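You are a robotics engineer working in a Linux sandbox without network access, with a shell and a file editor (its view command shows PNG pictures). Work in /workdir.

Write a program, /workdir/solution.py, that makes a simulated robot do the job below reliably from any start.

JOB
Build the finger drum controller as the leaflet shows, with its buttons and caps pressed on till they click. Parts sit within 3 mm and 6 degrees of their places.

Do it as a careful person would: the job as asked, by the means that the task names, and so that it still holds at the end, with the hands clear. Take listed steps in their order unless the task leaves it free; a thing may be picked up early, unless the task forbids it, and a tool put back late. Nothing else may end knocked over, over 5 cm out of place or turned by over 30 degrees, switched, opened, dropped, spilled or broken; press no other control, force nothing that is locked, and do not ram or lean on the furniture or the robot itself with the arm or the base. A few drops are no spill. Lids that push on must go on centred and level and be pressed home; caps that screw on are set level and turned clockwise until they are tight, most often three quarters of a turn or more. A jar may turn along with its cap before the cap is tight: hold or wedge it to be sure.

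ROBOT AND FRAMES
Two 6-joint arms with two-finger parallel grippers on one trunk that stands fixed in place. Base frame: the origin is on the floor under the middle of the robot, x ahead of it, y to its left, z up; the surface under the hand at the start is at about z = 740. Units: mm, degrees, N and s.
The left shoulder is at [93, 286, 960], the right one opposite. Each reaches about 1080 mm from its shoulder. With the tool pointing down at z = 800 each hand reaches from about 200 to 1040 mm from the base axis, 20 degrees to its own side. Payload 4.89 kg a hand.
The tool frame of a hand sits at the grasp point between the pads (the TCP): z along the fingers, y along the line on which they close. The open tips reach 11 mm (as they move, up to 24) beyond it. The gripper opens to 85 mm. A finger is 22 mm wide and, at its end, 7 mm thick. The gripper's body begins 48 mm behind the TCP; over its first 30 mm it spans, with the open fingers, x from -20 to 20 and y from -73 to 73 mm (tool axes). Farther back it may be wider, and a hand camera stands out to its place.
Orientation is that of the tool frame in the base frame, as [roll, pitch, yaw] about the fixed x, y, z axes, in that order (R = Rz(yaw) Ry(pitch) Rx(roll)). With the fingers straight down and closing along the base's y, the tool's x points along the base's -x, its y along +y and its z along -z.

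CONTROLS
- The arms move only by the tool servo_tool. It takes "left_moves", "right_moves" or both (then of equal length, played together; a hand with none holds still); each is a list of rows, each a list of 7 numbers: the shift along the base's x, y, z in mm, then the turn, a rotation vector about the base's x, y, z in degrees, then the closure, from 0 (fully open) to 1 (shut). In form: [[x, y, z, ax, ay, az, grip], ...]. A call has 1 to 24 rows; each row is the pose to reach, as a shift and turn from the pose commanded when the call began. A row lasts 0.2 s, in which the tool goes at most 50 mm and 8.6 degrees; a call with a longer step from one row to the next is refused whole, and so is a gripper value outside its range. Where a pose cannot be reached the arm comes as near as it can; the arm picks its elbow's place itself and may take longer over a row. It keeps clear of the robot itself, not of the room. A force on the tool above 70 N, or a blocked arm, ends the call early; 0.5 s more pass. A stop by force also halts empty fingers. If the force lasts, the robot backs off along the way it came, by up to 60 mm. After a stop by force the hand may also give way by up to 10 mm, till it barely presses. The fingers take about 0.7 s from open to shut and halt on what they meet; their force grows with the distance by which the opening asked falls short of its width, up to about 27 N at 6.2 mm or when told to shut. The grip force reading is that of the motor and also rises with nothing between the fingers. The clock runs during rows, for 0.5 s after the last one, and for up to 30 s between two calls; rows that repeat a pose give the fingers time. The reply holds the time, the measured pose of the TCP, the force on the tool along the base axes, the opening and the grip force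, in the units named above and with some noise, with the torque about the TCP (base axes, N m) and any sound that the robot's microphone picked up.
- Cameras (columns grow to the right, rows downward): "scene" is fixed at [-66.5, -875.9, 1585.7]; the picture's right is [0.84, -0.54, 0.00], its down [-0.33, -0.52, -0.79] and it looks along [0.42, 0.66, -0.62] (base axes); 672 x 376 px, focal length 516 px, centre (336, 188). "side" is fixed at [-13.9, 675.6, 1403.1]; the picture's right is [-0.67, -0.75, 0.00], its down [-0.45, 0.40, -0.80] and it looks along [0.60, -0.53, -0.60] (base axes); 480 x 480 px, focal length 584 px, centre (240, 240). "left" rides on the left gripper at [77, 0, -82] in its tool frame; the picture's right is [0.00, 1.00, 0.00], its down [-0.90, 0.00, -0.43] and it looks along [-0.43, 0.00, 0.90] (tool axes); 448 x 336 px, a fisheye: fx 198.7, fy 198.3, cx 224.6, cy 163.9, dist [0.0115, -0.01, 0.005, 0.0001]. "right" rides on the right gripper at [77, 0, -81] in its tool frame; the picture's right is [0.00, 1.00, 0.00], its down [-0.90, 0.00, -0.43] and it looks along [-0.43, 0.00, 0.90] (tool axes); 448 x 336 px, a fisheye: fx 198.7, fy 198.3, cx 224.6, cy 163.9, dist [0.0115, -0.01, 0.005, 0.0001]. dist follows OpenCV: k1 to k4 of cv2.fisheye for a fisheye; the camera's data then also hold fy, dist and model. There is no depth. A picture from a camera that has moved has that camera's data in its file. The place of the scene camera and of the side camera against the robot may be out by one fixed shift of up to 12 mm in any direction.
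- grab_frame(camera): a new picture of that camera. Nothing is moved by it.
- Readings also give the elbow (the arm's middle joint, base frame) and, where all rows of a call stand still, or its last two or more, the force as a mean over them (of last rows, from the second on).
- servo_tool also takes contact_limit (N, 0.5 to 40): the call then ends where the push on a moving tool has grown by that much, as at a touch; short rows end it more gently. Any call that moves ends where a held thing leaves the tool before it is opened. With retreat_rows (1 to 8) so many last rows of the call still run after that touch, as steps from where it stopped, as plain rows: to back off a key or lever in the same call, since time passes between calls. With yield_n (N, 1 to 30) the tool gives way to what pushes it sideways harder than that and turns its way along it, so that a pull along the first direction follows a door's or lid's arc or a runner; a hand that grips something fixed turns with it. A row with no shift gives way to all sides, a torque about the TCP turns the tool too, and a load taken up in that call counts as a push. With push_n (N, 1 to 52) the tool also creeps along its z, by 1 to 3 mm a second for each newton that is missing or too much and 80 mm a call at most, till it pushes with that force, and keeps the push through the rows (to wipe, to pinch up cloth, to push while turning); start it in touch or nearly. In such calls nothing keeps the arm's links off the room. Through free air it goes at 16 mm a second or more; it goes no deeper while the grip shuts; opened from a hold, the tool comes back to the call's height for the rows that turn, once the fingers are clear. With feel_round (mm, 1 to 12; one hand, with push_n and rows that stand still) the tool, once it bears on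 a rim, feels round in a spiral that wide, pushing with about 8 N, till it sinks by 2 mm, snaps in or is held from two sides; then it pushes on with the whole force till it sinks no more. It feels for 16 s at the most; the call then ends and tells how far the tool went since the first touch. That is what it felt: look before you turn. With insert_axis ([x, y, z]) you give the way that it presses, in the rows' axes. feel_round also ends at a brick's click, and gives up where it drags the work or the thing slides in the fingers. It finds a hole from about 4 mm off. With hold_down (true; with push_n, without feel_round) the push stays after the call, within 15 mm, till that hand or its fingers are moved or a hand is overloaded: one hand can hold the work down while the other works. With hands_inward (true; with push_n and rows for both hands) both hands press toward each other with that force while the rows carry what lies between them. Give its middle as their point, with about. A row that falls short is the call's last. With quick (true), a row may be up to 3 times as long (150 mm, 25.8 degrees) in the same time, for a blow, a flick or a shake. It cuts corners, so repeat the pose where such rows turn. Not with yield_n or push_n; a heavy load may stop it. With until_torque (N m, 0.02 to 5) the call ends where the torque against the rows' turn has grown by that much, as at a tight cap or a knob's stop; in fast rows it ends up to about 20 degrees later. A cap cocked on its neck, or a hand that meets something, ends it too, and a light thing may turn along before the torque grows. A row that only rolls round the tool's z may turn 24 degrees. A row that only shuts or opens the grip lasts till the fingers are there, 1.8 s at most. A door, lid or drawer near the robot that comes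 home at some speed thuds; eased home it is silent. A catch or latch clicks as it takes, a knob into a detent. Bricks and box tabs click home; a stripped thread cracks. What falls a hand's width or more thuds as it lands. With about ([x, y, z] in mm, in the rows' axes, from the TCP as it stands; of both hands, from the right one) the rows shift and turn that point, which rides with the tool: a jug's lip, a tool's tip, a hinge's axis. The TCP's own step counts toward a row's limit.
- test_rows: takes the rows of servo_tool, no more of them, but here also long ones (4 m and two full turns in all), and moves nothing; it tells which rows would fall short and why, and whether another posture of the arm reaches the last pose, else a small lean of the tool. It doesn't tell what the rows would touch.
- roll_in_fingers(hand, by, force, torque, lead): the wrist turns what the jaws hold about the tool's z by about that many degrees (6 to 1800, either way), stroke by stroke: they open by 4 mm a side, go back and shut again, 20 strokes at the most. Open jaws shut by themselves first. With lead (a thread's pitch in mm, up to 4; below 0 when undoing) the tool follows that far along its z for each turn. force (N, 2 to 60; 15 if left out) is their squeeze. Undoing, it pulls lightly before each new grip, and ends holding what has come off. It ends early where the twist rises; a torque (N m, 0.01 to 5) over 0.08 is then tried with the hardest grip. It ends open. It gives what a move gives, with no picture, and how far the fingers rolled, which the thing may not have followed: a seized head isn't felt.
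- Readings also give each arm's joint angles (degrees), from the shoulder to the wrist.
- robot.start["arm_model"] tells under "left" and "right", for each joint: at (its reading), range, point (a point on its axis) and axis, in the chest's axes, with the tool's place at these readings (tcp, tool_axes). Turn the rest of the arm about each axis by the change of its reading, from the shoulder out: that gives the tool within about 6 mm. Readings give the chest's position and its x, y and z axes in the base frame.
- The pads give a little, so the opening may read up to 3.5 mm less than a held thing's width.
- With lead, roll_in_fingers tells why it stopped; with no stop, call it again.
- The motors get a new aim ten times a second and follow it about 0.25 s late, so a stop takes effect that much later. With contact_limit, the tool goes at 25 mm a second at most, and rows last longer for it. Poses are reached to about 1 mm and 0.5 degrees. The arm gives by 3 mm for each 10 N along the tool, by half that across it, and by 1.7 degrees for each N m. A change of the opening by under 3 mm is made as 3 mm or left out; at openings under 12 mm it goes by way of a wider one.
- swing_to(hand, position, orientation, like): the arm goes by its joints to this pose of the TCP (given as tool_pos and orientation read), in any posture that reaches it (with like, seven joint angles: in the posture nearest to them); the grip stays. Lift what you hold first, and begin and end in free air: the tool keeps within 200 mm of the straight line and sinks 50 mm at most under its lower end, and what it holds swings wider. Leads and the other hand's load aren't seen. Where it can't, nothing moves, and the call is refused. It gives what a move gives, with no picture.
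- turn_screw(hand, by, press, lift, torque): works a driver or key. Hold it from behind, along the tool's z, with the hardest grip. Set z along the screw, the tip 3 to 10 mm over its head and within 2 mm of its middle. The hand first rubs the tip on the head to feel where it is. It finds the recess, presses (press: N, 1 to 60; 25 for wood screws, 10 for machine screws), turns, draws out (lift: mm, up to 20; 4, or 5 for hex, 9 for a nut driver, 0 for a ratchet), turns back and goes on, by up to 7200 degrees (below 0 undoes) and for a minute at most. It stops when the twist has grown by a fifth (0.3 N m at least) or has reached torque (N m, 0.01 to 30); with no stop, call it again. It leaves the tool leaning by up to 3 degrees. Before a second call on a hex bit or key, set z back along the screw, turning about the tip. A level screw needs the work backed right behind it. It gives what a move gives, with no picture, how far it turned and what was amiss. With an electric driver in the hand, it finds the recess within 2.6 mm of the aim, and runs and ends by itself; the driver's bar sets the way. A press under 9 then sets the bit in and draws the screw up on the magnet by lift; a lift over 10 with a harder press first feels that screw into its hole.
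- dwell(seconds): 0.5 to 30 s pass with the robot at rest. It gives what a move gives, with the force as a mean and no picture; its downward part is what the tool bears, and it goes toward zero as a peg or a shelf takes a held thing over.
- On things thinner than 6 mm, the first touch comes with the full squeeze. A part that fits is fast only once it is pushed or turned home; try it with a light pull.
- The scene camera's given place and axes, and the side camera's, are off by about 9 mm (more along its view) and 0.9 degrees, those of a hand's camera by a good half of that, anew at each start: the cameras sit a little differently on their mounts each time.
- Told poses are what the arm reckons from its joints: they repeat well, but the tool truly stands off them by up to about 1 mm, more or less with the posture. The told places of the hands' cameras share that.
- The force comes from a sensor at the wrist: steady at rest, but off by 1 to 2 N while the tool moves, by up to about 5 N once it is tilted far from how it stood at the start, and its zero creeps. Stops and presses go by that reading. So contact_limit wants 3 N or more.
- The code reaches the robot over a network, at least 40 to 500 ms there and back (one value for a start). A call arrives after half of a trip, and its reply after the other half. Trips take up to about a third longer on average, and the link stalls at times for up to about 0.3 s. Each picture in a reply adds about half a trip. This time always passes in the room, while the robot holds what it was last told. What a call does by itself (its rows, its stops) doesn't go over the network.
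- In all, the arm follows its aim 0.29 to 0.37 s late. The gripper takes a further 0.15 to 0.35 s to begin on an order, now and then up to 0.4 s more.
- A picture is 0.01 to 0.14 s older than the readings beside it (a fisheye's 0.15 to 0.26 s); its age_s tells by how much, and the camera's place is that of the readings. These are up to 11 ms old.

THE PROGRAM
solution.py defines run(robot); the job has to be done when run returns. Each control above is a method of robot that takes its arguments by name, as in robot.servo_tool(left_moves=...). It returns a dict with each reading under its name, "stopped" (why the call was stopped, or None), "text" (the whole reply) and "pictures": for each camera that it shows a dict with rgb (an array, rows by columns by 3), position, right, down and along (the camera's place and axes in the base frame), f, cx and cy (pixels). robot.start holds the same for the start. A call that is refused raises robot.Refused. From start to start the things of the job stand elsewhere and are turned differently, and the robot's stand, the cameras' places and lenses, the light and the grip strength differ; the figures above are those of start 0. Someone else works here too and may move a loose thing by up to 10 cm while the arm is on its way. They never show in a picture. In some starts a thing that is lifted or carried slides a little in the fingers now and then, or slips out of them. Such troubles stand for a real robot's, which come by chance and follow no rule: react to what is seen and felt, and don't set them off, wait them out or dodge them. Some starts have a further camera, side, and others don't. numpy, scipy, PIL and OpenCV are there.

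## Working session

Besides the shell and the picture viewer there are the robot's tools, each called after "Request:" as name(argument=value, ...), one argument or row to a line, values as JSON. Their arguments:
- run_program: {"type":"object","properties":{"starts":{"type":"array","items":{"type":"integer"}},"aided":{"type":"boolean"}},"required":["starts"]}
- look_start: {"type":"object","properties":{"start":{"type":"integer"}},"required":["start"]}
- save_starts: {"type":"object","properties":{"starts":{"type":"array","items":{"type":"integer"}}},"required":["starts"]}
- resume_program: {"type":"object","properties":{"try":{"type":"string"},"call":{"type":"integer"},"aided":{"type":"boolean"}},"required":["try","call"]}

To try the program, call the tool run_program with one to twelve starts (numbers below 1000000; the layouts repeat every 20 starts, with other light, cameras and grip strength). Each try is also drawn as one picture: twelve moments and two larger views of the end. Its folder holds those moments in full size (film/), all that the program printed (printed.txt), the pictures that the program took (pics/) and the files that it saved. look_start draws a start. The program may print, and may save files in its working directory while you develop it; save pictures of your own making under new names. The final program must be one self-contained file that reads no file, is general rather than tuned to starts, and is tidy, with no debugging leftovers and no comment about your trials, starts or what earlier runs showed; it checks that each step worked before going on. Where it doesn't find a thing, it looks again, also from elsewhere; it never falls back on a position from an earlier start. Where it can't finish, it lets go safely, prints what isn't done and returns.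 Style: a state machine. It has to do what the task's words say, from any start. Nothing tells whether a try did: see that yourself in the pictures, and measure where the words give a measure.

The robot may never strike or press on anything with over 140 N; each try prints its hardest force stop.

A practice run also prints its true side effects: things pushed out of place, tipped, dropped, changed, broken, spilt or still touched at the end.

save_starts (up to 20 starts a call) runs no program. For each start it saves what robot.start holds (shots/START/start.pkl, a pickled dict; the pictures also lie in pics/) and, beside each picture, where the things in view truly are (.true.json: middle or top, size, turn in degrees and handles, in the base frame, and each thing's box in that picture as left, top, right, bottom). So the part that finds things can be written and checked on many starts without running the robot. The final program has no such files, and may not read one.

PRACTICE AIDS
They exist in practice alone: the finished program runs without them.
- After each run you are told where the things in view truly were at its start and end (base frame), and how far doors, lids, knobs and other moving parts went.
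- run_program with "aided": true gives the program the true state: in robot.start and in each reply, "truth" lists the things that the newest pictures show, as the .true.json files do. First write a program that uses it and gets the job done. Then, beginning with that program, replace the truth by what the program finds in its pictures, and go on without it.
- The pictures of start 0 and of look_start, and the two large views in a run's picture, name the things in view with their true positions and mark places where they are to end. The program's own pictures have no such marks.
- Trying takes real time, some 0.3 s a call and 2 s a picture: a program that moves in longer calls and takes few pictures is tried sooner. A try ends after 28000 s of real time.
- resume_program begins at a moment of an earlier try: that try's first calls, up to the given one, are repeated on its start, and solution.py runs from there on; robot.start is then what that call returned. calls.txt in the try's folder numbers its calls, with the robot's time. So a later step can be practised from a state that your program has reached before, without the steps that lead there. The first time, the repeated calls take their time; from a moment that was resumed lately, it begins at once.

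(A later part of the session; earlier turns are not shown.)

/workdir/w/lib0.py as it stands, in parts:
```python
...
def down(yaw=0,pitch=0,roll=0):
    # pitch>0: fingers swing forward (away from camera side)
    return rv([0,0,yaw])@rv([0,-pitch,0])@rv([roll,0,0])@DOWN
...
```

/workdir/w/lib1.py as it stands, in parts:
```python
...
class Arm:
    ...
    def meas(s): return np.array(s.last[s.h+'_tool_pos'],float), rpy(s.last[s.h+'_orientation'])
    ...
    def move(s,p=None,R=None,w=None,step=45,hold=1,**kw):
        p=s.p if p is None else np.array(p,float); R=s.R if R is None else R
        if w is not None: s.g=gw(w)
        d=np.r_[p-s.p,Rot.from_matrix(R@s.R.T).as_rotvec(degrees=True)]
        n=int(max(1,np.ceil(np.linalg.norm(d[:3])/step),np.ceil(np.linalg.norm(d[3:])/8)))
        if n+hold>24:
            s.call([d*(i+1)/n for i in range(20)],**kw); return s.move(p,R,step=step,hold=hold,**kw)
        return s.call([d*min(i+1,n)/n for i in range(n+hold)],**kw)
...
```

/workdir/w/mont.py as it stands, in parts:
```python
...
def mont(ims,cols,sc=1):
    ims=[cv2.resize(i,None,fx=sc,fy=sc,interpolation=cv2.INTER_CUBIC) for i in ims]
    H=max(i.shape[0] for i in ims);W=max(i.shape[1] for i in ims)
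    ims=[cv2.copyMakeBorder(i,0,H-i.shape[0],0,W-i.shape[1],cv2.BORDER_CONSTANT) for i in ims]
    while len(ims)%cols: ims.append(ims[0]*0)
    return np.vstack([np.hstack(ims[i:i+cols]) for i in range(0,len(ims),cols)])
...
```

```bash
cd /workdir; ls; ls w; ls runs; cat w/vis0.py w/edge0.py
```

```text
pics
runs
shots
solution.py
start0
w
__pycache__
ba0.py
ba1.py
ba2.py
corr_l0.npy
corr_r0.npy
edge0.py
leaf0.png
lib0.py
lib1.py
m.png
m1.png
mont.py
pads.npy
scene0.png
side0.png
side1.png
side2.png
sum.py
t1.py
vis0.py
002_start7
003_start0
004_start0
005_start0
006_start0
007_start0
008_start3
009_start0
010_start0
011_start113
011_start138
011_start155
011_start179
011_start21
011_start47
011_start69
011_start90
import numpy as np, cv2, pickle
from scipy.spatial.transform import Rotation as Rot
from scipy.optimize import least_squares
from scipy import ndimage as ndi
class View:
    def __init__(s,pic,corr=np.zeros(7)):
        s.pic=pic; s.rgb=pic['rgb']; s.set(corr)
    def set(s,corr):
        pic=s.pic
        R=np.array([pic['right'],pic['down'],pic['along']],float).T
        u,_,v=np.linalg.svd(R); R=u@v
        s.p=np.array(pic['position'])+R@corr[:3]
        s.R=R@Rot.from_rotvec(corr[3:6],degrees=True).as_matrix()
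        k=1+(corr[6] if len(corr)>6 else 0)
        s.f=np.array([pic['f'],pic.get('fy',pic['f'])])*k; s.c=np.array([pic['cx'],pic['cy']])+(corr[7:9] if len(corr)>8 else 0)
        s.k=pic.get('dist')
        return s
    def proj(s,P):
        q=(np.asarray(P,float)-s.p)@s.R
        if s.k is None: return q[...,:2]/q[...,2:]*s.f+s.c
        r=np.hypot(q[...,0],q[...,1])+1e-9; t=np.arctan2(r,q[...,2]); t2=t*t; k=s.k
        d=t*(1+t2*(k[0]+t2*(k[1]+t2*(k[2]+t2*k[3]))))
        return q[...,:2]*(d/r)[...,None]*s.f+s.c
    def ray(s,uv):
        a=(np.asarray(uv,float)-s.c)/s.f
        if s.k is None:
            q=np.concatenate([a,np.ones_like(a[...,:1])],-1); q/=np.linalg.norm(q,axis=-1,keepdims=True); return q@s.R.T
        d=np.hypot(a[...,0],a[...,1])+1e-9; t=d.copy(); k=s.k
        for _ in range(5):
            t2=t*t; t=d/(1+t2*(k[0]+t2*(k[1]+t2*(k[2]+t2*k[3]))))
        q=np.concatenate([a*(np.sin(t)/d)[...,None],np.cos(t)[...,None]],-1)
        return q@s.R.T
    def hit(s,uv,z):
        d=s.ray(uv); return s.p+d*((z-s.p[2])/d[...,2])[...,None]
    def warp(s,P,img=None):
        uv=s.proj(P).astype(np.float32)
        return cv2.remap(s.rgb if img is None else img,uv[...,0],uv[...,1],cv2.INTER_CUBIC)
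def plane(c,ex,ey,hw,hh,res):
    a=np.arange(-hw,hw+1e-6,res); b=np.arange(-hh,hh+1e-6,res)
    return np.array(c,float)+a[None,:,None]*np.array(ex,float)+b[:,None,None]*np.array(ey,float)
def grid(img,hw,hh,res,step=10):
    img=img.copy(); o=img.copy()
    for a in range(-int(hw//step)*step,int(hw)+1,step):
        x=int(round((a+hw)/res)); cv2.line(o,(x,0),(x,img.shape[0]),(0,255,255),1); cv2.putText(img,str(a),(x+1,10),0,0.35,(255,255,255)); cv2.putText(o,str(a),(x+1,10),0,0.35,(255,255,255))
    for a in range(-int(hh//step)*step,int(hh)+1,step):
        y=int(round((a+hh)/res)); cv2.line(o,(0,y),(img.shape[1],y),(0,255,255),1); cv2.putText(img,str(-a),(0,y-1),0,0.35,(255,255,255)); cv2.putText(o,str(-a),(0,y-1),0,0.35,(255,255,255))
    return cv2.addWeighted(img,0.75,o,0.25,0)
from vis0 import *
np.set_printoptions(suppress=True,linewidth=200)
def rv(v): return Rot.from_rotvec(v,degrees=True).as_matrix()
def circle(c,r,n,sign=1):
    a=np.arange(n)*2*np.pi/n; d=np.c_[np.cos(a),np.sin(a),0*a]
    return np.array(c)+r*d, sign*np.c_[-d[:,1],d[:,0],0*a]
def line(a,b,step=5,m=3):
    a=np.array(a,float);b=np.array(b,float);L=np.linalg.norm(b-a);t=(b-a)/L
    s=np.linspace(m,L-m,max(2,int(L/step))); return a+s[:,None]*t,np.tile(t,(len(s),1))
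def rect(cx,cy,hx,hy,z,step=5,m=3,sign=1):
    c=[(cx-hx,cy-hy,z),(cx+hx,cy-hy,z),(cx+hx,cy+hy,z),(cx-hx,cy+hy,z)]
    P,T=cat([line(c[i],c[(i+1)%4],step,m) for i in range(4)]); return P,T*sign
def cat(L): return np.vstack([l[0] for l in L]),np.vstack([l[1] for l in L])
def feats(v):
    if not hasattr(v,'F'):
        f=v.rgb.astype(np.float32); R,G,B=f[...,0],f[...,1],f[...,2]
        v.F={'lum':(R+G+B)/3,'green':G-(R+B)/2,'red':R-(G+B)/2,'brass':R-B}
    return v.F
def find(v,img,P,T,L,th):
    """bright side is to the left of T seen from above"""
    a=v.proj(P); t=v.proj(P+T*0.2)-a; t/=np.linalg.norm(t,axis=1,keepdims=True)+1e-9
    n=np.c_[t[:,1],-t[:,0]]
    s=np.arange(-L-1,L+1.01,0.5)
    q=a[:,None,None]+s[None,:,None,None]*n[:,None,None]+np.array([-1,0,1.])[None,None,:,None]*t[:,None,None]
    pr=ndi.map_coordinates(img,[q[...,1],q[...,0]],order=1,mode='nearest').mean(2)
    g=ndi.gaussian_filter1d(pr,1.6,axis=1,order=1,mode='nearest')*2
    i=(g[:,2:-2]*np.exp(-0.5*(s[2:-2]/L/1.2)**2)).argmax(1)+2; k=np.arange(len(a))
    i=i+np.argmax(np.c_[g[k,i-1],g[k,i],g[k,i+1]],1)-1
    y0,y1,y2=g[k,i-1],g[k,i],g[k,i+1]
    d=s[i]+0.25*(y0-y2)/np.minimum(y0-2*y1+y2,-1e-6)
    ok=(y1>th)&(y1>=y0)&(y1>=y2)&(np.hypot(*(a-v.c).T)<215)&(a[:,1]>3)&(a[:,1]<332)
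    return a+np.where(ok,d,0)[:,None]*n,n,ok
def fit(model,x0,sig,Ls=(6,3,2,2),verbose=False):
    x=np.array(x0,float); x0=x.copy(); sig=np.array(sig,float)
    for L in Ls:
        ob=[find(v,feats(v)[c],P,T,L,th) for v,c,th,P,T in model(x)]
        def res(x): return np.concatenate([((v.proj(P)-e)*n).sum(1)[ok] for (v,c,th,P,T),(e,n,ok) in zip(model(x),ob)])
        for it in range(4):
            r=res(x); J=np.array([(res(x+np.eye(len(x))[i]*1e-3)-r)/1e-3 for i in range(len(x))]).T
            w=1/(1+(r/(0.2*L if it<2 else 0.15*L))**2)/0.3**2
            H=J.T@(J*w[:,None])+np.diag(1/sig**2); x=x-np.linalg.solve(H,J.T@(w*r)+(x-x0)/sig**2)
    r=res(x); return x,np.sqrt(np.diag(np.linalg.inv(H))),np.median(abs(r)),(abs(r)<0.7).sum(),sum(len(o[2]) for o in ob)
def place(x,PT):
    R=rv([x[3],x[4],0])@rv([0,0,x[5]]); return PT[0]@R.T+x[:3],PT[1]@R.T
def panel(rb=12,rs=4,hx=105,hy=76,dy=0,ey=52,fy=-30,ex=72,fx=72):
    return cat([rect(0,0,hx,hy,0)]+[circle((x,y+dy,0),rb,20,-1) for x in(-72,-24,24) for y in(-2,-50)]+[circle((x,ey,0),rs,8,-1) for x in(-ex,-ex/3,ex/3,ex)]+[circle((fx,fy,0),rs,8,-1)])
```

```bash
cd /workdir; cat w/lib0.py w/lib1.py w/mont.py solution.py
```

```text
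import numpy as np, pickle, os
from scipy.spatial.transform import Rotation as Rot
def rpy(o): return Rot.from_euler('xyz',o,degrees=True).as_matrix()
def rv(v): return Rot.from_rotvec(v,degrees=True).as_matrix()
DOWN=np.diag([-1.,1,-1])
def down(yaw=0,pitch=0,roll=0):
    # pitch>0: fingers swing forward (away from camera side)
    return rv([0,0,yaw])@rv([0,-pitch,0])@rv([roll,0,0])@DOWN
class Rig:
    def __init__(s,robot):
        s.r=robot; s.last=robot.start; s.grip={'left':0.,'right':0.}; s.shots=[]
    def pose(s,h): return np.array(s.last[h+'_tool_pos'],float), rpy(s.last[h+'_orientation'])
    def take(s,r):
        s.last={**s.last,**r}; return r
    def move(s,h,p=None,R=None,grip=None,step=45,astep=8,hold=1,**kw):
        p0,R0=s.pose(h)
        p=p0 if p is None else np.array(p,float); R=R0 if R is None else R
        if grip is not None: s.grip[h]=grip
        d=p-p0; w=Rot.from_matrix(R@R0.T).as_rotvec(degrees=True)
        n=int(max(1,np.ceil(np.linalg.norm(d)/step),np.ceil(np.linalg.norm(w)/astep)))
        if n+hold>24:
            f=20/n
            s.move(h,p0+d*f,rv(w*f)@R0,step=step*1.001,astep=astep*1.001,hold=0,**kw)
            return s.move(h,p,R,step=step,astep=astep,hold=hold,**kw)
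        rows=[[*(d*min(i,n)/n),*(w*min(i,n)/n),s.grip[h]] for i in range(1,n+1+hold)]
        r=s.take(s.r.servo_tool(**{h+'_moves':[[float(x) for x in a] for a in rows]},**kw))
        q,Q=s.pose(h)
        print(h,'->',p.round(1),'err',(q-p).round(1),Rot.from_matrix(Q@R.T).as_rotvec(degrees=True).round(1),'F',r[h+'_wrist_force'],'op',r[h+'_opening'],r['stopped'],'t',r['t'],list(r.get('pictures',{})))
        return r
    def shot(s,h,tag=''):
        r=s.r.grab_frame(camera=h)
        pic=dict(r['pictures'][h]); pic['tag']=tag; pic['hand']=h
        if h in('left','right'): pic['tool']=s.pose(h)
        pic['truth']=r.get('truth')
        s.shots.append(pic); return r
    def save(s,name='shots.pkl'):
        pickle.dump(s.shots,open(name,'wb'))
np.set_printoptions(suppress=True,linewidth=200)
def gw(w): return float(np.clip(1-w/85,0,1))
def rel(g,h,d=(0,0,0),n=2,grip=None,ramp=False,**kw):
    if grip is not None: g.grip[h]=grip
    p0,R0=g.pose(h); d=np.array(d,float)
    rows=[[*map(float,d*((i+1)/n if ramp else 1)),0,0,0,g.grip[h]] for i in range(n)]
    r=g.take(g.r.servo_tool(**{h+'_moves':rows},**kw))
    extra=[l for l in r['text'].split('\n') if not l.startswith(('left','right','chest','t:','stops so'))]
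    print(' ',d,kw,'at',g.pose(h)[0],r[h+'_orientation'],'F',r[h+'_wrist_force'],'T',r[h+'_torque'],'op',r[h+'_opening'],r[h+'_finger_force'],r['t'],extra)
    return r
def tr(r,name):
    print('   TRUTH',[(t['name'].split()[0],t['centre'],t['yaw'],t['tilt']) for t in (r.get('truth') or []) if name in t['name']])
def exact(g,h,p,R,tol=0.3):
    for i in range(6):
        g.move(h,p,R,hold=2) if i==0 else None
        e=np.array(p)-g.pose(h)[0]
        if np.hypot(*e[:2])<tol: break
        rel(g,h,[e[0],e[1],e[2]+(1.5 if i%2==0 else 0)])
def rel(g,h,d=(0,0,0),n=2,grip=None,ramp=False,quiet=False,**kw):
    if grip is not None: g.grip[h]=grip
    p0,R0=g.pose(h); d=np.array(d,float)
    rows=[[*map(float,d*((i+1)/n if ramp else 1)),0,0,0,g.grip[h]] for i in range(n)]
    r=g.take(g.r.servo_tool(**{h+'_moves':rows},**kw))
    extra=[l[:150] for l in r['text'].split('\n') if not l.startswith(('left','right','chest','t:','stops so'))]
    if not quiet or extra: print('*',d.round(1),kw,'at',g.pose(h)[0],'F',r[h+'_wrist_force'],'op',r[h+'_opening'],r['t'],extra)
    return r
def exact(g,h,p,R,tol=0.3):
    g.move(h,p,R,hold=2)
    for i in range(8):
        e=np.array(p)-g.pose(h)[0]
        if np.hypot(*e[:2])<tol: break
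        rel(g,h,[e[0]*.7,e[1]*.7,e[2]+(1.5 if i%2==0 else 0)],quiet=True)
def lower(g,h,z,rate=1.0,lim=4):
    d=z-g.pose(h)[0][2]
    return rel(g,h,[0,0,d],int(min(24,max(1,np.ceil(abs(d)/rate)))),ramp=True,contact_limit=lim)
def near(r,name,xy):
    L=[t for t in r['truth'] if name in t['name']]
    t=min(L,key=lambda t:np.hypot(*(np.array(t['centre'][:2])-xy))); print('* TRUTH',t['name'],t['centre'],t['yaw'],t['tilt']); return t
from edge0 import *
from lib0 import rpy,down,gw,DOWN
class Arm:
    def __init__(s,robot,h,corr,shots):
        s.r=robot; s.h=h; s.corr=corr; s.shots=shots; s.last=robot.start; s.p,s.R=s.meas(); s.g=0.
    def meas(s): return np.array(s.last[s.h+'_tool_pos'],float), rpy(s.last[s.h+'_orientation'])
    def call(s,rows,say=False,**kw):
        r=s.last=s.r.servo_tool(**{s.h+'_moves':[[*map(float,a),s.g] for a in rows]},**kw)
        q,Q=s.meas(); F=np.array(r[s.h+'_wrist_force'])
        s.p=s.p+rows[-1][:3]; s.R=rv(rows[-1][3:6])@s.R
        if r['stopped'] or 'push_n' in kw:
            s.p[2]=q[2]-0.3*max(F[2],0)
            if 'feel_round' in kw or 'measured one' in (r['stopped'] or ''): s.p[:2]=q[:2]
        elif np.linalg.norm(F)<4.5:
            e=q-s.p; s.p=s.p+np.where(abs(e)>0.9,e,0.15*e*(np.linalg.norm(rows[-1][:3])>2))
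        extra=[l[:170] for l in r['text'].split('\n') if not l.startswith(('left','right','chest','t:','stops so'))]
        extra=['STOP' if 'changed by as much' in l else l for l in extra]
        if say or extra: print(' ',kw,'at',q,'F',F,'op',r[s.h+'_opening'],r['t'],*extra)
        return r
    def move(s,p=None,R=None,w=None,step=45,hold=1,**kw):
        p=s.p if p is None else np.array(p,float); R=s.R if R is None else R
        if w is not None: s.g=gw(w)
        d=np.r_[p-s.p,Rot.from_matrix(R@s.R.T).as_rotvec(degrees=True)]
        n=int(max(1,np.ceil(np.linalg.norm(d[:3])/step),np.ceil(np.linalg.norm(d[3:])/8)))
        if n+hold>24:
            s.call([d*(i+1)/n for i in range(20)],**kw); return s.move(p,R,step=step,hold=hold,**kw)
        return s.call([d*min(i+1,n)/n for i in range(n+hold)],**kw)
    def z(s,z,**kw): return s.move([*s.p[:2],z],**kw)
    def lower(s,z,rate=1.,lim=4):
        n=int(min(24,np.ceil((s.p[2]-z)/rate))); return s.call([np.array([0,0,z-s.p[2],0,0,0])*(i+1)/n for i in range(n)],say=True,contact_limit=lim)
    def push(s,f,n=8,**kw): return s.call([np.zeros(6)]*n,say=True,push_n=f,**kw)
    def grip(s,w): s.g=gw(w); return s.call([np.zeros(6)],say=w==0)
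    def shot(s,tag=''):
        r=s.r.grab_frame(camera=s.h); pic=dict(r['pictures'][s.h]); pic.update(tag=tag,hand=s.h,tool=s.meas(),truth=r.get('truth'),opening=s.last[s.h+'_opening'])
        s.shots.append(pic); s.truth=r.get('truth'); return View(pic,s.corr)
    def near(s,name,xy):
        L=[t for t in s.truth if name in t['name']]
        if not L: return
        t=min(L,key=lambda t:np.hypot(*(np.array(t['centre'][:2])-xy))); print('   TRUTH',t['name'],t['centre'],t['yaw'],t['tilt']); return t
cl=np.array([-2.8,0.65,-8.45,-0.27,0.25,0.05]); cr=np.load('/workdir/w/corr_r0.npy')
PT=panel(11.52,3.64,105.1,76.2,0,51.8)
def pfit(a,x0):
    v=a.shot('panelfit')
    o=fit(lambda x:[(v,'lum',8,*place(x,PT))],x0,[10,10,10,5,5,5]); print('  FIT',o[0].round(2),o[3]); return o[0]
import sys,pickle,cv2,numpy as np
def mont(ims,cols,sc=1):
    ims=[cv2.resize(i,None,fx=sc,fy=sc,interpolation=cv2.INTER_CUBIC) for i in ims]
    H=max(i.shape[0] for i in ims);W=max(i.shape[1] for i in ims)
    ims=[cv2.copyMakeBorder(i,0,H-i.shape[0],0,W-i.shape[1],cv2.BORDER_CONSTANT) for i in ims]
    while len(ims)%cols: ims.append(ims[0]*0)
    return np.vstack([np.hstack(ims[i:i+cols]) for i in range(0,len(ims),cols)])
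if __name__=='__main__':
    S=pickle.load(open(sys.argv[1],'rb'))
    idx=eval(sys.argv[2]); cols=int(sys.argv[3]); sc=float(sys.argv[4])
    cv2.imwrite('/workdir/w/m.png',mont([S[i]['rgb'][:,:,::-1] for i in idx],cols,sc))
import sys,os
sys.path.insert(0,'/workdir/w')
from lib1 import *
def view(a,target,dist,yaw,pitch,roll=0,tag=''):
    R=down(yaw,pitch,roll)
    ax=R@np.array([-0.43,0,0.90]); cam=np.array(target)-ax*dist
    a.move(cam-R@np.array([77,0,-82.]),R,hold=2); a.shot(tag)
def run(robot):
    S=[]; L=Arm(robot,'left',np.zeros(6),S); A=Arm(robot,'right',np.zeros(6),S)
    T={}
    def upd(tr):
        for t in tr: T[(t['name'],tuple(t['centre']))]=t
    def get(n): return [t for t in T.values() if n in t['name']]
    upd(robot.start['truth'])
    pcb=np.array(get('circuit')[0]['centre']); pan=np.array(get('panel')[0]['centre']); case=np.array(get('case')[0]['centre'])
    bx,by=(pcb[:2]+pan[:2])/2-[47,0]
    L.move([480,by+430,1000]); 
    V=[(0,-25,0,170),(0,5,0,230),(90,-10,0,190),(-90,-10,0,190),(0,-10,20,190)]
    for y,p,r,d in V: view(A,[*pcb[:2],750],d,y,p,r,'pcb')
    view(A,[*case[:2],760],220,0,-15,0,'case'); view(A,[*case[:2],760],220,90,-15,0,'case')
    A.move([case[0]+40,by-60,930],down(0,25),hold=2); A.shot('leaf')
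    for y in(-80,-310): view(A,[bx-110,by+y,740],270,0,-15,0,'survey'); upd(A.truth)
    def close(a,t):
        c=t['centre']; az=0
        view(a,c,150,0,0,0,'part'); S[-1]['part']=t
        view(a,c,150,90 if a is A else -90,0,0,'part'); S[-1]['part']=t
        if t['tilt']>20:
            view(a,c,150,-90 if a is A else 90,0,0,'part'); S[-1]['part']=t
    for t in sorted(get('encoder'),key=lambda t:-t['tilt'])[:2]+get('fader'): close(A,t)
    A.move([450,by-450,1000],down())
    for y,p,r,d in V: view(L,[*pan[:2],760],d,y,p,r,'panel')
    view(L,[*case[:2],760],220,-90,-15,0,'case')
    for y in(100,330): view(L,[bx-110,by+y,740],270,0,-15,0,'survey'); upd(L.truth)
    for t in sorted(get('arcade'),key=lambda t:-t['tilt'])[:3]: close(L,t)
    pickle.dump(S,open('shots.pkl','wb'))
```

```bash
cd /workdir; cat > w/lf.py <<'E'
import pickle,cv2,sys
sys.path.insert(0,'w')
from mont import mont
ims=[]
for s in (21,47,69,90,113,138,155,179):
    S=pickle.load(open(f'runs/011_start{s}/shots.pkl','rb'))
    p=[p for p in S if p['tag']=='leaf'][0]
    ims.append(p['rgb'][:,:,::-1])
cv2.imwrite('w/m.png',mont(ims,3,1.3))
E
python3 w/lf.py
```

```text
(no output)
```

View /workdir/w/m.png

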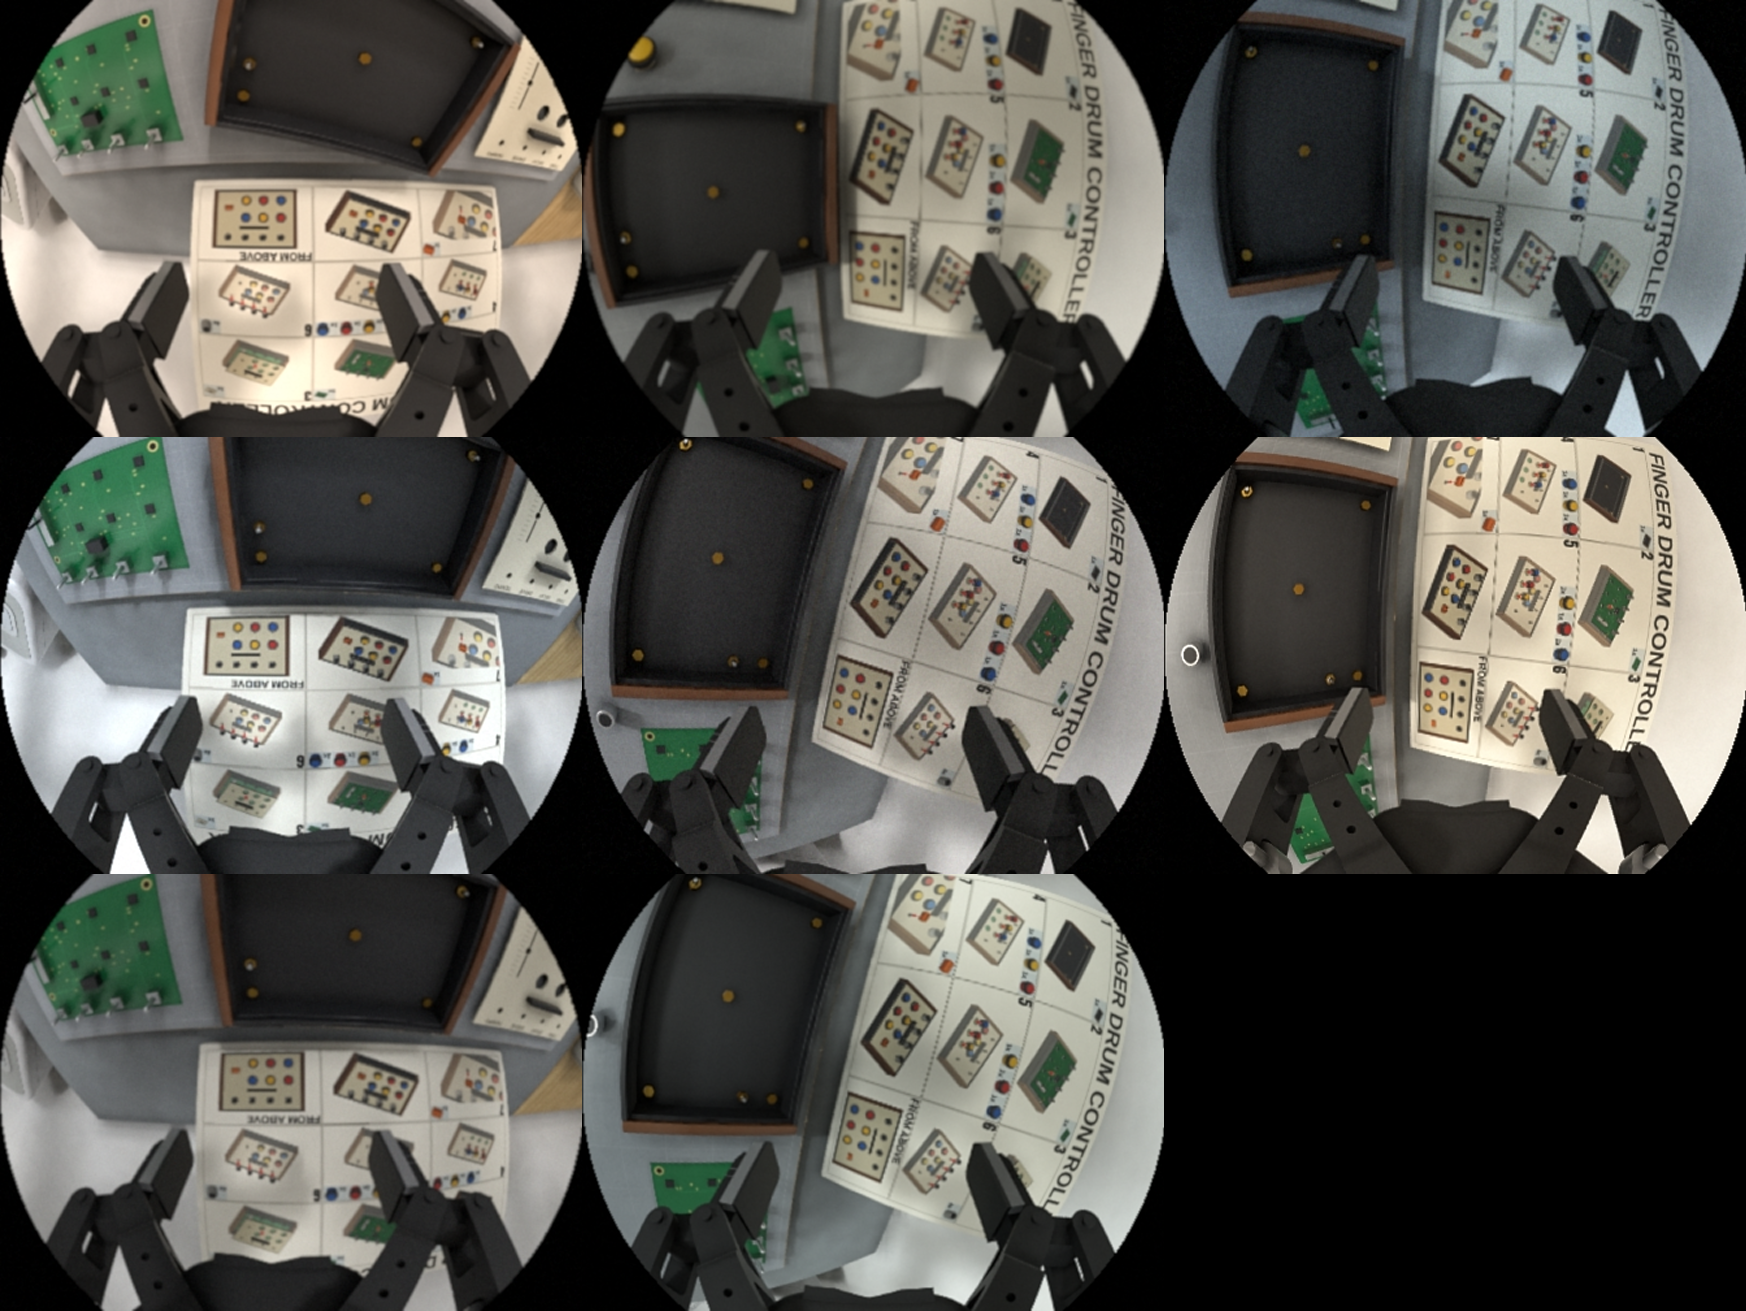

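```bash
cd /workdir; cat > w/lf2.py <<'E'
import pickle,cv2,sys,numpy as np
sys.path.insert(0,'w')
from vis0 import *
np.set_printoptions(suppress=True,linewidth=200)
for s in (21,47):
    S=pickle.load(open(f'runs/011_start{s}/shots.pkl','rb'))
    for i,p in enumerate(S): print(s,i,p['tag'],p['tool'][0].round(0),Rot.from_matrix(p['tool'][1]).as_euler('xyz',degrees=True).round(0))
E
python3 w/lf2.py; cat runs/011_start47/printed.txt | head -30; head -30 runs/011_start47/calls.txt
```

```text
21 0 pcb [ 741. -284.  812.] [-180.  -25. -180.]
21 1 pcb [ 675. -284.  872.] [-180.    5. -180.]
21 2 pcb [ 707. -273.  838.] [-180.  -10.  -90.]
21 3 pcb [ 707. -295.  839.] [-180.  -10.   90.]
21 4 pcb [ 717. -315.  833.] [ 160.  -10. -180.]
21 5 case [702. -16. 876.] [-180.  -15. -180.]
21 6 case [689.  -3. 877.] [180. -15. -90.]
21 7 leaf [729. -80. 930.] [180.  25. 180.]
21 8 survey [ 550. -101.  906.] [ 180.  -15. -180.]
21 9 survey [ 551. -331.  906.] [ 180.  -15. -180.]
21 10 part [416. -18. 801.] [ 180.    0. -180.]
21 11 part [404.  -6. 801.] [180.  -0. -90.]
21 12 part [ 600. -182.  810.] [ 180.    0. -180.]
21 13 part [ 587. -170.  810.] [180.   0. -90.]
21 14 part [ 477. -431.  800.] [180.   0. 180.]
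21 15 part [ 465. -418.  800.] [180.   0. -90.]
21 16 panel [733. 244. 823.] [180. -25. 180.]
21 17 panel [668. 243. 883.] [-180.    5.  180.]
21 18 panel [700. 254. 848.] [-180.  -10.  -90.]
21 19 panel [700. 232. 848.] [-180.  -10.   90.]
21 20 panel [710. 213. 843.] [ 160.  -10. -180.]
21 21 case [688. -29. 876.] [180. -15.  90.]
21 22 survey [550.  79. 906.] [-180.  -15. -180.]
21 23 survey [550. 310. 906.] [ 180.  -15. -180.]
21 24 part [460. 315. 806.] [ 180.    0. -180.]
21 25 part [447. 302. 806.] [180.   0.  90.]
21 26 part [447. 327. 806.] [180.   0. -90.]
21 27 part [429. 225. 807.] [ 180.   -0. -180.]
21 28 part [417. 213. 807.] [180.  -0.  90.]
21 29 part [417. 237. 807.] [180.   0. -90.]
21 30 part [432. 122. 807.] [ 180.    0. -180.]
21 31 part [419. 109. 807.] [180.  -0.  90.]
21 32 part [419. 135. 807.] [180.   0. -90.]
47 0 pcb [ 827. -237.  813.] [-180.  -25. -180.]
47 1 pcb [ 760. -236.  873.] [ 180.    5. -180.]
47 2 pcb [ 793. -227.  838.] [-180.  -10.  -90.]
47 3 pcb [ 793. -248.  838.] [-180.  -10.   90.]
47 4 pcb [ 803. -268.  834.] [160. -10. 180.]
47 5 case [803.  -5. 876.] [180. -15. 180.]
47 6 case [803.  -5. 876.] [180. -15. 180.]
47 7 leaf [832. -34. 930.] [139. -11. 100.]
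47 8 survey [637. -54. 905.] [180. -15.  90.]
47 9 survey [ 638. -284.  906.] [180. -15.  90.]
47 10 part [508. -80. 800.] [164. -14.  94.]
47 11 part [497. -68. 801.] [ 164.  -14. -176.]
47 12 part [662. -51. 810.] [164. -14.  94.]
47 13 part [650. -39. 810.] [ 164.  -15. -176.]
47 14 part [ 596. -385.  801.] [164. -14.  94.]
47 15 part [ 583. -372.  800.] [ 164.  -14. -176.]
47 16 panel [821. 291. 822.] [-180.  -25.  180.]
47 17 panel [755. 290. 883.] [180.   5. 180.]
47 18 panel [788. 301. 848.] [180. -10. -90.]
47 19 panel [788. 279. 849.] [-180.  -10.   90.]
47 20 panel [798. 260. 843.] [160. -10. 180.]
47 21 case [792. -17. 876.] [180. -15.  90.]
47 22 survey [637. 126. 905.] [-180.  -15. -180.]
47 23 survey [638. 357. 906.] [-180.  -15. -180.]
47 24 part [544. 204. 806.] [-180.   -0. -180.]
47 25 part [531. 191. 806.] [180.   0.  90.]
47 26 part [560. 399. 806.] [-180.    0. -180.]
47 27 part [548. 387. 806.] [180.   0.  90.]
47 28 part [646. 123. 815.] [-180.    0. -180.]
47 29 part [634. 111. 815.] [-180.    0.   90.]
1 1.9 s servo_tool
2 4.5 s servo_tool
3 4.7 s grab_frame
4 6.9 s servo_tool
5 7.1 s grab_frame
6 10.9 s servo_tool
7 11.1 s grab_frame
8 16.0 s servo_tool
9 17.9 s servo_tool
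10 18.1 s grab_frame
11 21.9 s servo_tool
12 22.0 s grab_frame
13 25.0 s servo_tool
14 25.2 s grab_frame
15 26.4 s servo_tool
16 26.6 s grab_frame
17 30.5 s servo_tool
18 30.7 s grab_frame
19 33.3 s servo_tool
20 33.5 s grab_frame
21 36.0 s servo_tool
22 36.2 s grab_frame
23 38.8 s servo_tool
24 39.2 s grab_frame
25 43.0 s servo_tool
26 43.1 s grab_frame
27 46.9 s servo_tool
28 47.1 s grab_frame
29 50.9 s servo_tool
30 51.0 s grab_frame
```

```bash
cd /workdir; cp solution.py w/collect1.py; cat > solution.py <<'E'
import sys,os
sys.path.insert(0,'/workdir/w')
from lib1 import *
def run(robot):
    S=[]; A=Arm(robot,'right',np.zeros(6),S)
    A.last=robot.start if 'right_tool_pos' in robot.start else robot.dwell(seconds=0.5)
    r=robot.dwell(seconds=0.5); A.last=r; A.p,A.R=A.meas()
    print(r['text'])
    R=down(90,-15); ax=R@np.array([-0.43,0,0.90]); cam=np.array([791,-5,760])-ax*220
    p=cam-R@np.array([77,0,-82.])
    d=np.r_[p-A.p,Rot.from_matrix(R@A.R.T).as_rotvec(degrees=True)]
    rows=[[*map(float,d*(i+1)/12),0.] for i in range(12)]
    print(robot.test_rows(right_moves=rows)['text'])
    r=A.move(p,R,hold=2); print(r['text']); print(r.keys())
    print(robot.start.keys())
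E
ls runs/011_start47; wc runs/011_start*/printed.txt
```

```text
calls.txt
film
film.png
pics
printed.txt
shots.pkl
solution.py
0 0 0 runs/011_start113/printed.txt
0 0 0 runs/011_start138/printed.txt
0 0 0 runs/011_start155/printed.txt
0 0 0 runs/011_start179/printed.txt
0 0 0 runs/011_start21/printed.txt
0 0 0 runs/011_start47/printed.txt
0 0 0 runs/011_start69/printed.txt
0 0 0 runs/011_start90/printed.txt
0 0 0 total
```

Request:
resume_program(
  try="011_start47",
  call=14,
  aided=true,
)

```text
start 47: the program ran to its end; ended at 28 s after 3 calls; force stops 0; side effects: none; picture: runs/012_start47/film.png
truly, at the start (base frame, mm): controller case middle [792.0, -4.0, 766.0], turned 180.0 degrees; green circuit board middle [793.0, -237.0, 766.0], turned -90.0 degrees; cream top panel middle [788.0, 290.0, 765.0], turned -90.0 degrees; red arcade button middle [531.0, 204.0, 753.0], turned -17.0 degrees; yellow arcade button middle [548.0, 399.0, 753.0], turned 118.0 degrees; blue arcade button middle [634.0, 123.0, 762.0], turned 35.0 degrees; blue arcade button middle [589.0, 284.0, 762.0], turned 139.0 degrees; red arcade button middle [507.0, 142.0, 753.0], turned -170.0 degrees; yellow arcade button middle [719.0, 121.0, 762.0], turned 176.0 degrees; silver encoder cap middle [496.0, -80.0, 748.0], turned 109.0 degrees; silver encoder cap middle [650.0, -51.0, 757.0], turned -110.0 degrees; silver encoder cap middle [592.0, -225.0, 757.0], turned 146.0 degrees; silver encoder cap middle [645.0, -253.0, 757.0], turned -47.0 degrees; orange fader cap middle [583.0, -385.0, 747.0], turned -139.0 degrees; teal band t-shirt middle [778.0, 619.0, 776.0], its own corners (two of the hem, then the upper outer ends) [[773.0, 698.0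, 745.0], [781.0, 626.0, 745.0], [679.0, 569.0, 745.0], [854.0, 673.0, 745.0]], the middle of its top edge [754.0, 534.0, 749.0], 21% lying open; grey project board middle [743.0, 25.0, 748.0], turned -90.0 degrees
truly, at the end (base frame, mm): controller case middle [792.0, -4.0, 766.0], turned 180.0 degrees; green circuit board middle [793.0, -237.0, 766.0], turned -90.0 degrees; cream top panel middle [788.0, 290.0, 765.0], turned -90.0 degrees; red arcade button middle [531.0, 204.0, 753.0], turned -17.0 degrees; yellow arcade button middle [548.0, 399.0, 753.0], turned 118.0 degrees; blue arcade button middle [634.0, 123.0, 762.0], turned 35.0 degrees; blue arcade button middle [589.0, 284.0, 762.0], turned 139.0 degrees; red arcade button middle [507.0, 142.0, 753.0], turned -170.0 degrees; yellow arcade button middle [719.0, 121.0, 762.0], turned 176.0 degrees; silver encoder cap middle [496.0, -80.0, 748.0], turned 109.0 degrees; silver encoder cap middle [650.0, -51.0, 757.0], turned -110.0 degrees; silver encoder cap middle [592.0, -225.0, 757.0], turned 146.0 degrees; silver encoder cap middle [645.0, -253.0, 757.0], turned -47.0 degrees; orange fader cap middle [583.0, -385.0, 747.0], turned -139.0 degrees; grey project board middle [743.0, 25.0, 748.0], turned -90.0 degrees; controller leaflet middle [1032.0, 25.0, 873.0], turned -90.0 degrees
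truly, parts that move: cooler swing button slides from 0 (shut) to 1 (open) mm: -0 at the start, -0 to -0 on the way, -0 at the end
angles: [-23.5, -9.2, 0.0, 119.7, 110.6, 90.0, -23.5]
left_elbow: [1.0, 387.0, 1380.0]
right_tool_pos: [803.3, -5.0, 876.0]
right_orientation: [180.0, -14.7, 179.8]
right_wrist_force: [-0.7, -0.8, 0.1]
right_mean force: [-0.62, -0.69, 0.17]
right_torque: [0.1, -0.1, -0.02]
right_opening: 85.3
right_finger_force: 0.0
right_joint angles: [18.7, 77.1, 0.0, 1.1, 64.4, 85.3, 18.4]
right_elbow: [449.9, -280.0, 1054.9]
chest position: [-0.0, 0.0, 960.0]
chest axes: [[1.0, 0.0, 0.0], [0.0, 1.0, 0.0], [0.0, 0.0, 1.0]]
right hand would fall short: row 1, 2, 3, 4, 5, 6 (row 1: joint 3 at its end (1 is at the shoulder); short by 2.0 mm and 8.0 degrees; another posture of the arm reaches the last pose)
t: 27.8
left_tool_pos: [479.8, 456.3, 999.8]
left_orientation: [180.0, 0.0, -180.0]
left_wrist_force: [0.2, 0.2, -0.7]
left_torque: [-0.05, 0.04, 0.02]
left_opening: 85.3
left_finger_force: 0.1
left_joint angles: [-23.5, -9.2, 0.0, 119.7, 110.6, 90.0, -23.5]
left_elbow: [1.0, 387.0, 1380.0]
right_tool_pos: [803.3, -5.0, 875.9]
right_orientation: [180.0, -14.7, 179.8]
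right_wrist_force: [-0.7, -0.6, 0.2]
right_torque: [0.08, -0.11, -0.02]
right_opening: 85.3
right_finger_force: 0.1
right_joint angles: [18.7, 77.1, 0.0, 1.1, 64.4, 85.3, 18.4]
right_elbow: [449.9, -280.0, 1054.9]
right hand out of reach, approached as far as the arm can: row 1 (row 1: joint 3 at its end (1 is at the shoulder); short by 2.0 mm and 8.0 degrees)
right joints allow a turn about the tool's z of: [150.0, -190.0]
chest position: [-0.0, 0.0, 960.0]
chest axes: [[1.0, 0.0, 0.0], [0.0, 1.0, 0.0], [0.0, 0.0, 1.0]]
dict_keys(['stopped', 'text', 't', 'left_tool_pos', 'left_orientation', 'left_wrist_force', 'left_torque', 'left_opening', 'left_finger_force', 'left_joint angles', 'left_elbow', 'right_tool_pos', 'right_orientation', 'right_wrist_force', 'right_torque', 'right_opening', 'right_finger_force', 'right_joint angles', 'right_elbow', 'right hand out of reach, approached as far as the arm can', "right joints allow a turn about the tool's z of", 'chest position', 'chest axes', 'truth', 'pictures'])
dict_keys(['stopped', 'text', 't', 'left_tool_pos', 'left_orientation', 'left_wrist_force', 'left_torque', 'left_opening', 'left_finger_force', 'left_joint angles', 'left_elbow', 'right_tool_pos', 'right_orientation', 'right_wrist_force', 'right_torque', 'right_opening', 'right_finger_force', 'right_joint angles', 'right_elbow', 'chest position', 'chest axes', 'taken', 'truth', 'pictures', 'arm_model'])
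```

```bash
cd /workdir; python3 -c "
import pickle,json
s=pickle.load(open('shots/7/start.pkl','rb'))
print(s.keys())
for h in ('left','right'):
    m=s['arm_model'][h]
    print(h,s[h+'_joint angles'],s[h+'_tool_pos'],s[h+'_orientation'],s[h+'_elbow'])
    for k,v in m.items():
        if isinstance(v,list) and isinstance(v[0],dict):
            for j in v: print(j)
        else: print(k,v)
print(s['chest position'],s['chest axes'])
print({k:v for k,v in s['arm_model'].items() if k not in('left','right')})
"
```

```text
dict_keys(['stopped', 'text', 't', 'left_tool_pos', 'left_orientation', 'left_wrist_force', 'left_torque', 'left_opening', 'left_finger_force', 'left_joint angles', 'left_elbow', 'right_tool_pos', 'right_orientation', 'right_wrist_force', 'right_torque', 'right_opening', 'right_finger_force', 'right_joint angles', 'right_elbow', 'chest position', 'chest axes', 'pictures', 'arm_model'])
left [-7.8, 9.4, 0.0, 92.9, 102.3, 90.0, -7.9] [625.3, 362.1, 1053.6] [180.0, 0.0, 180.0] [130.2, 421.9, 1379.0]
at [-7.84, 9.37, 0.0, 92.93, 102.31, 89.99, -7.85]
range [[-170.0, 170.0], [-95.0, 112.0], [0.0, 0.0], [2.0, 164.0], [-66.0, 273.0], [-170.0, 170.0], [-175.0, 175.0]]
point [[60.0, 420.0, 0.0], [78.8, 283.3, 0.0], [78.8, 283.3, 0.0], [129.5, 422.5, 419.3], [508.9, 474.7, 335.9], [526.2, 348.9, 335.9], [625.3, 362.6, 235.9]]
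axis [[0.0, 0.0, -1.0], [-0.1364, 0.9907, 0.0], [0.0, 0.0, 0.0], [-0.1364, 0.9907, 0.0], [0.1364, -0.9907, 0.0], [0.9907, 0.1364, 0.0003], [-0.0003, 0.0001, 1.0]]
slides [False, False, False, False, False, False, False]
tcp [625.4, 362.5, 93.8]
tool_axes [[-1.0, 0.0002, -0.0003], [0.0002, 1.0, -0.0001], [0.0003, -0.0001, -1.0]]
right [9.5, 12.1, 0.0, 97.6, 109.6, 90.0, 9.6] [588.2, -195.7, 1001.3] [-180.0, -0.1, 179.9] [147.0, -397.9, 1376.0]
at [9.51, 12.13, 0.0, 97.56, 109.63, 89.96, 9.55]
range [[-170.0, 170.0], [-95.0, 112.0], [0.0, 0.0], [2.0, 164.0], [-66.0, 273.0], [-170.0, 170.0], [-175.0, 175.0]]
point [[60.0, -420.0, 0.0], [37.2, -283.9, 0.0], [37.2, -283.9, 0.0], [146.9, -398.4, 415.5], [510.9, -337.4, 283.5], [489.9, -212.1, 283.5], [588.5, -195.6, 183.4]]
axis [[0.0, 0.0, 1.0], [-0.1652, 0.9863, 0.0], [0.0, 0.0, 0.0], [-0.1652, 0.9863, 0.0], [0.1652, -0.9863, 0.0], [-0.9863, -0.1652, 0.0009], [-0.001, 0.0006, -1.0]]
slides [False, False, False, False, False, False, False]
tcp [588.3, -195.5, 41.3]
tool_axes [[-1.0, 0.0008, 0.001], [0.0008, 1.0, 0.0006], [-0.001, 0.0006, -1.0]]
[-0.1, -0.0, 960.1] [[1.0, -0.0004, 0.0], [0.0004, 1.0, 0.0], [0.0, 0.0, 1.0]]
{}
```

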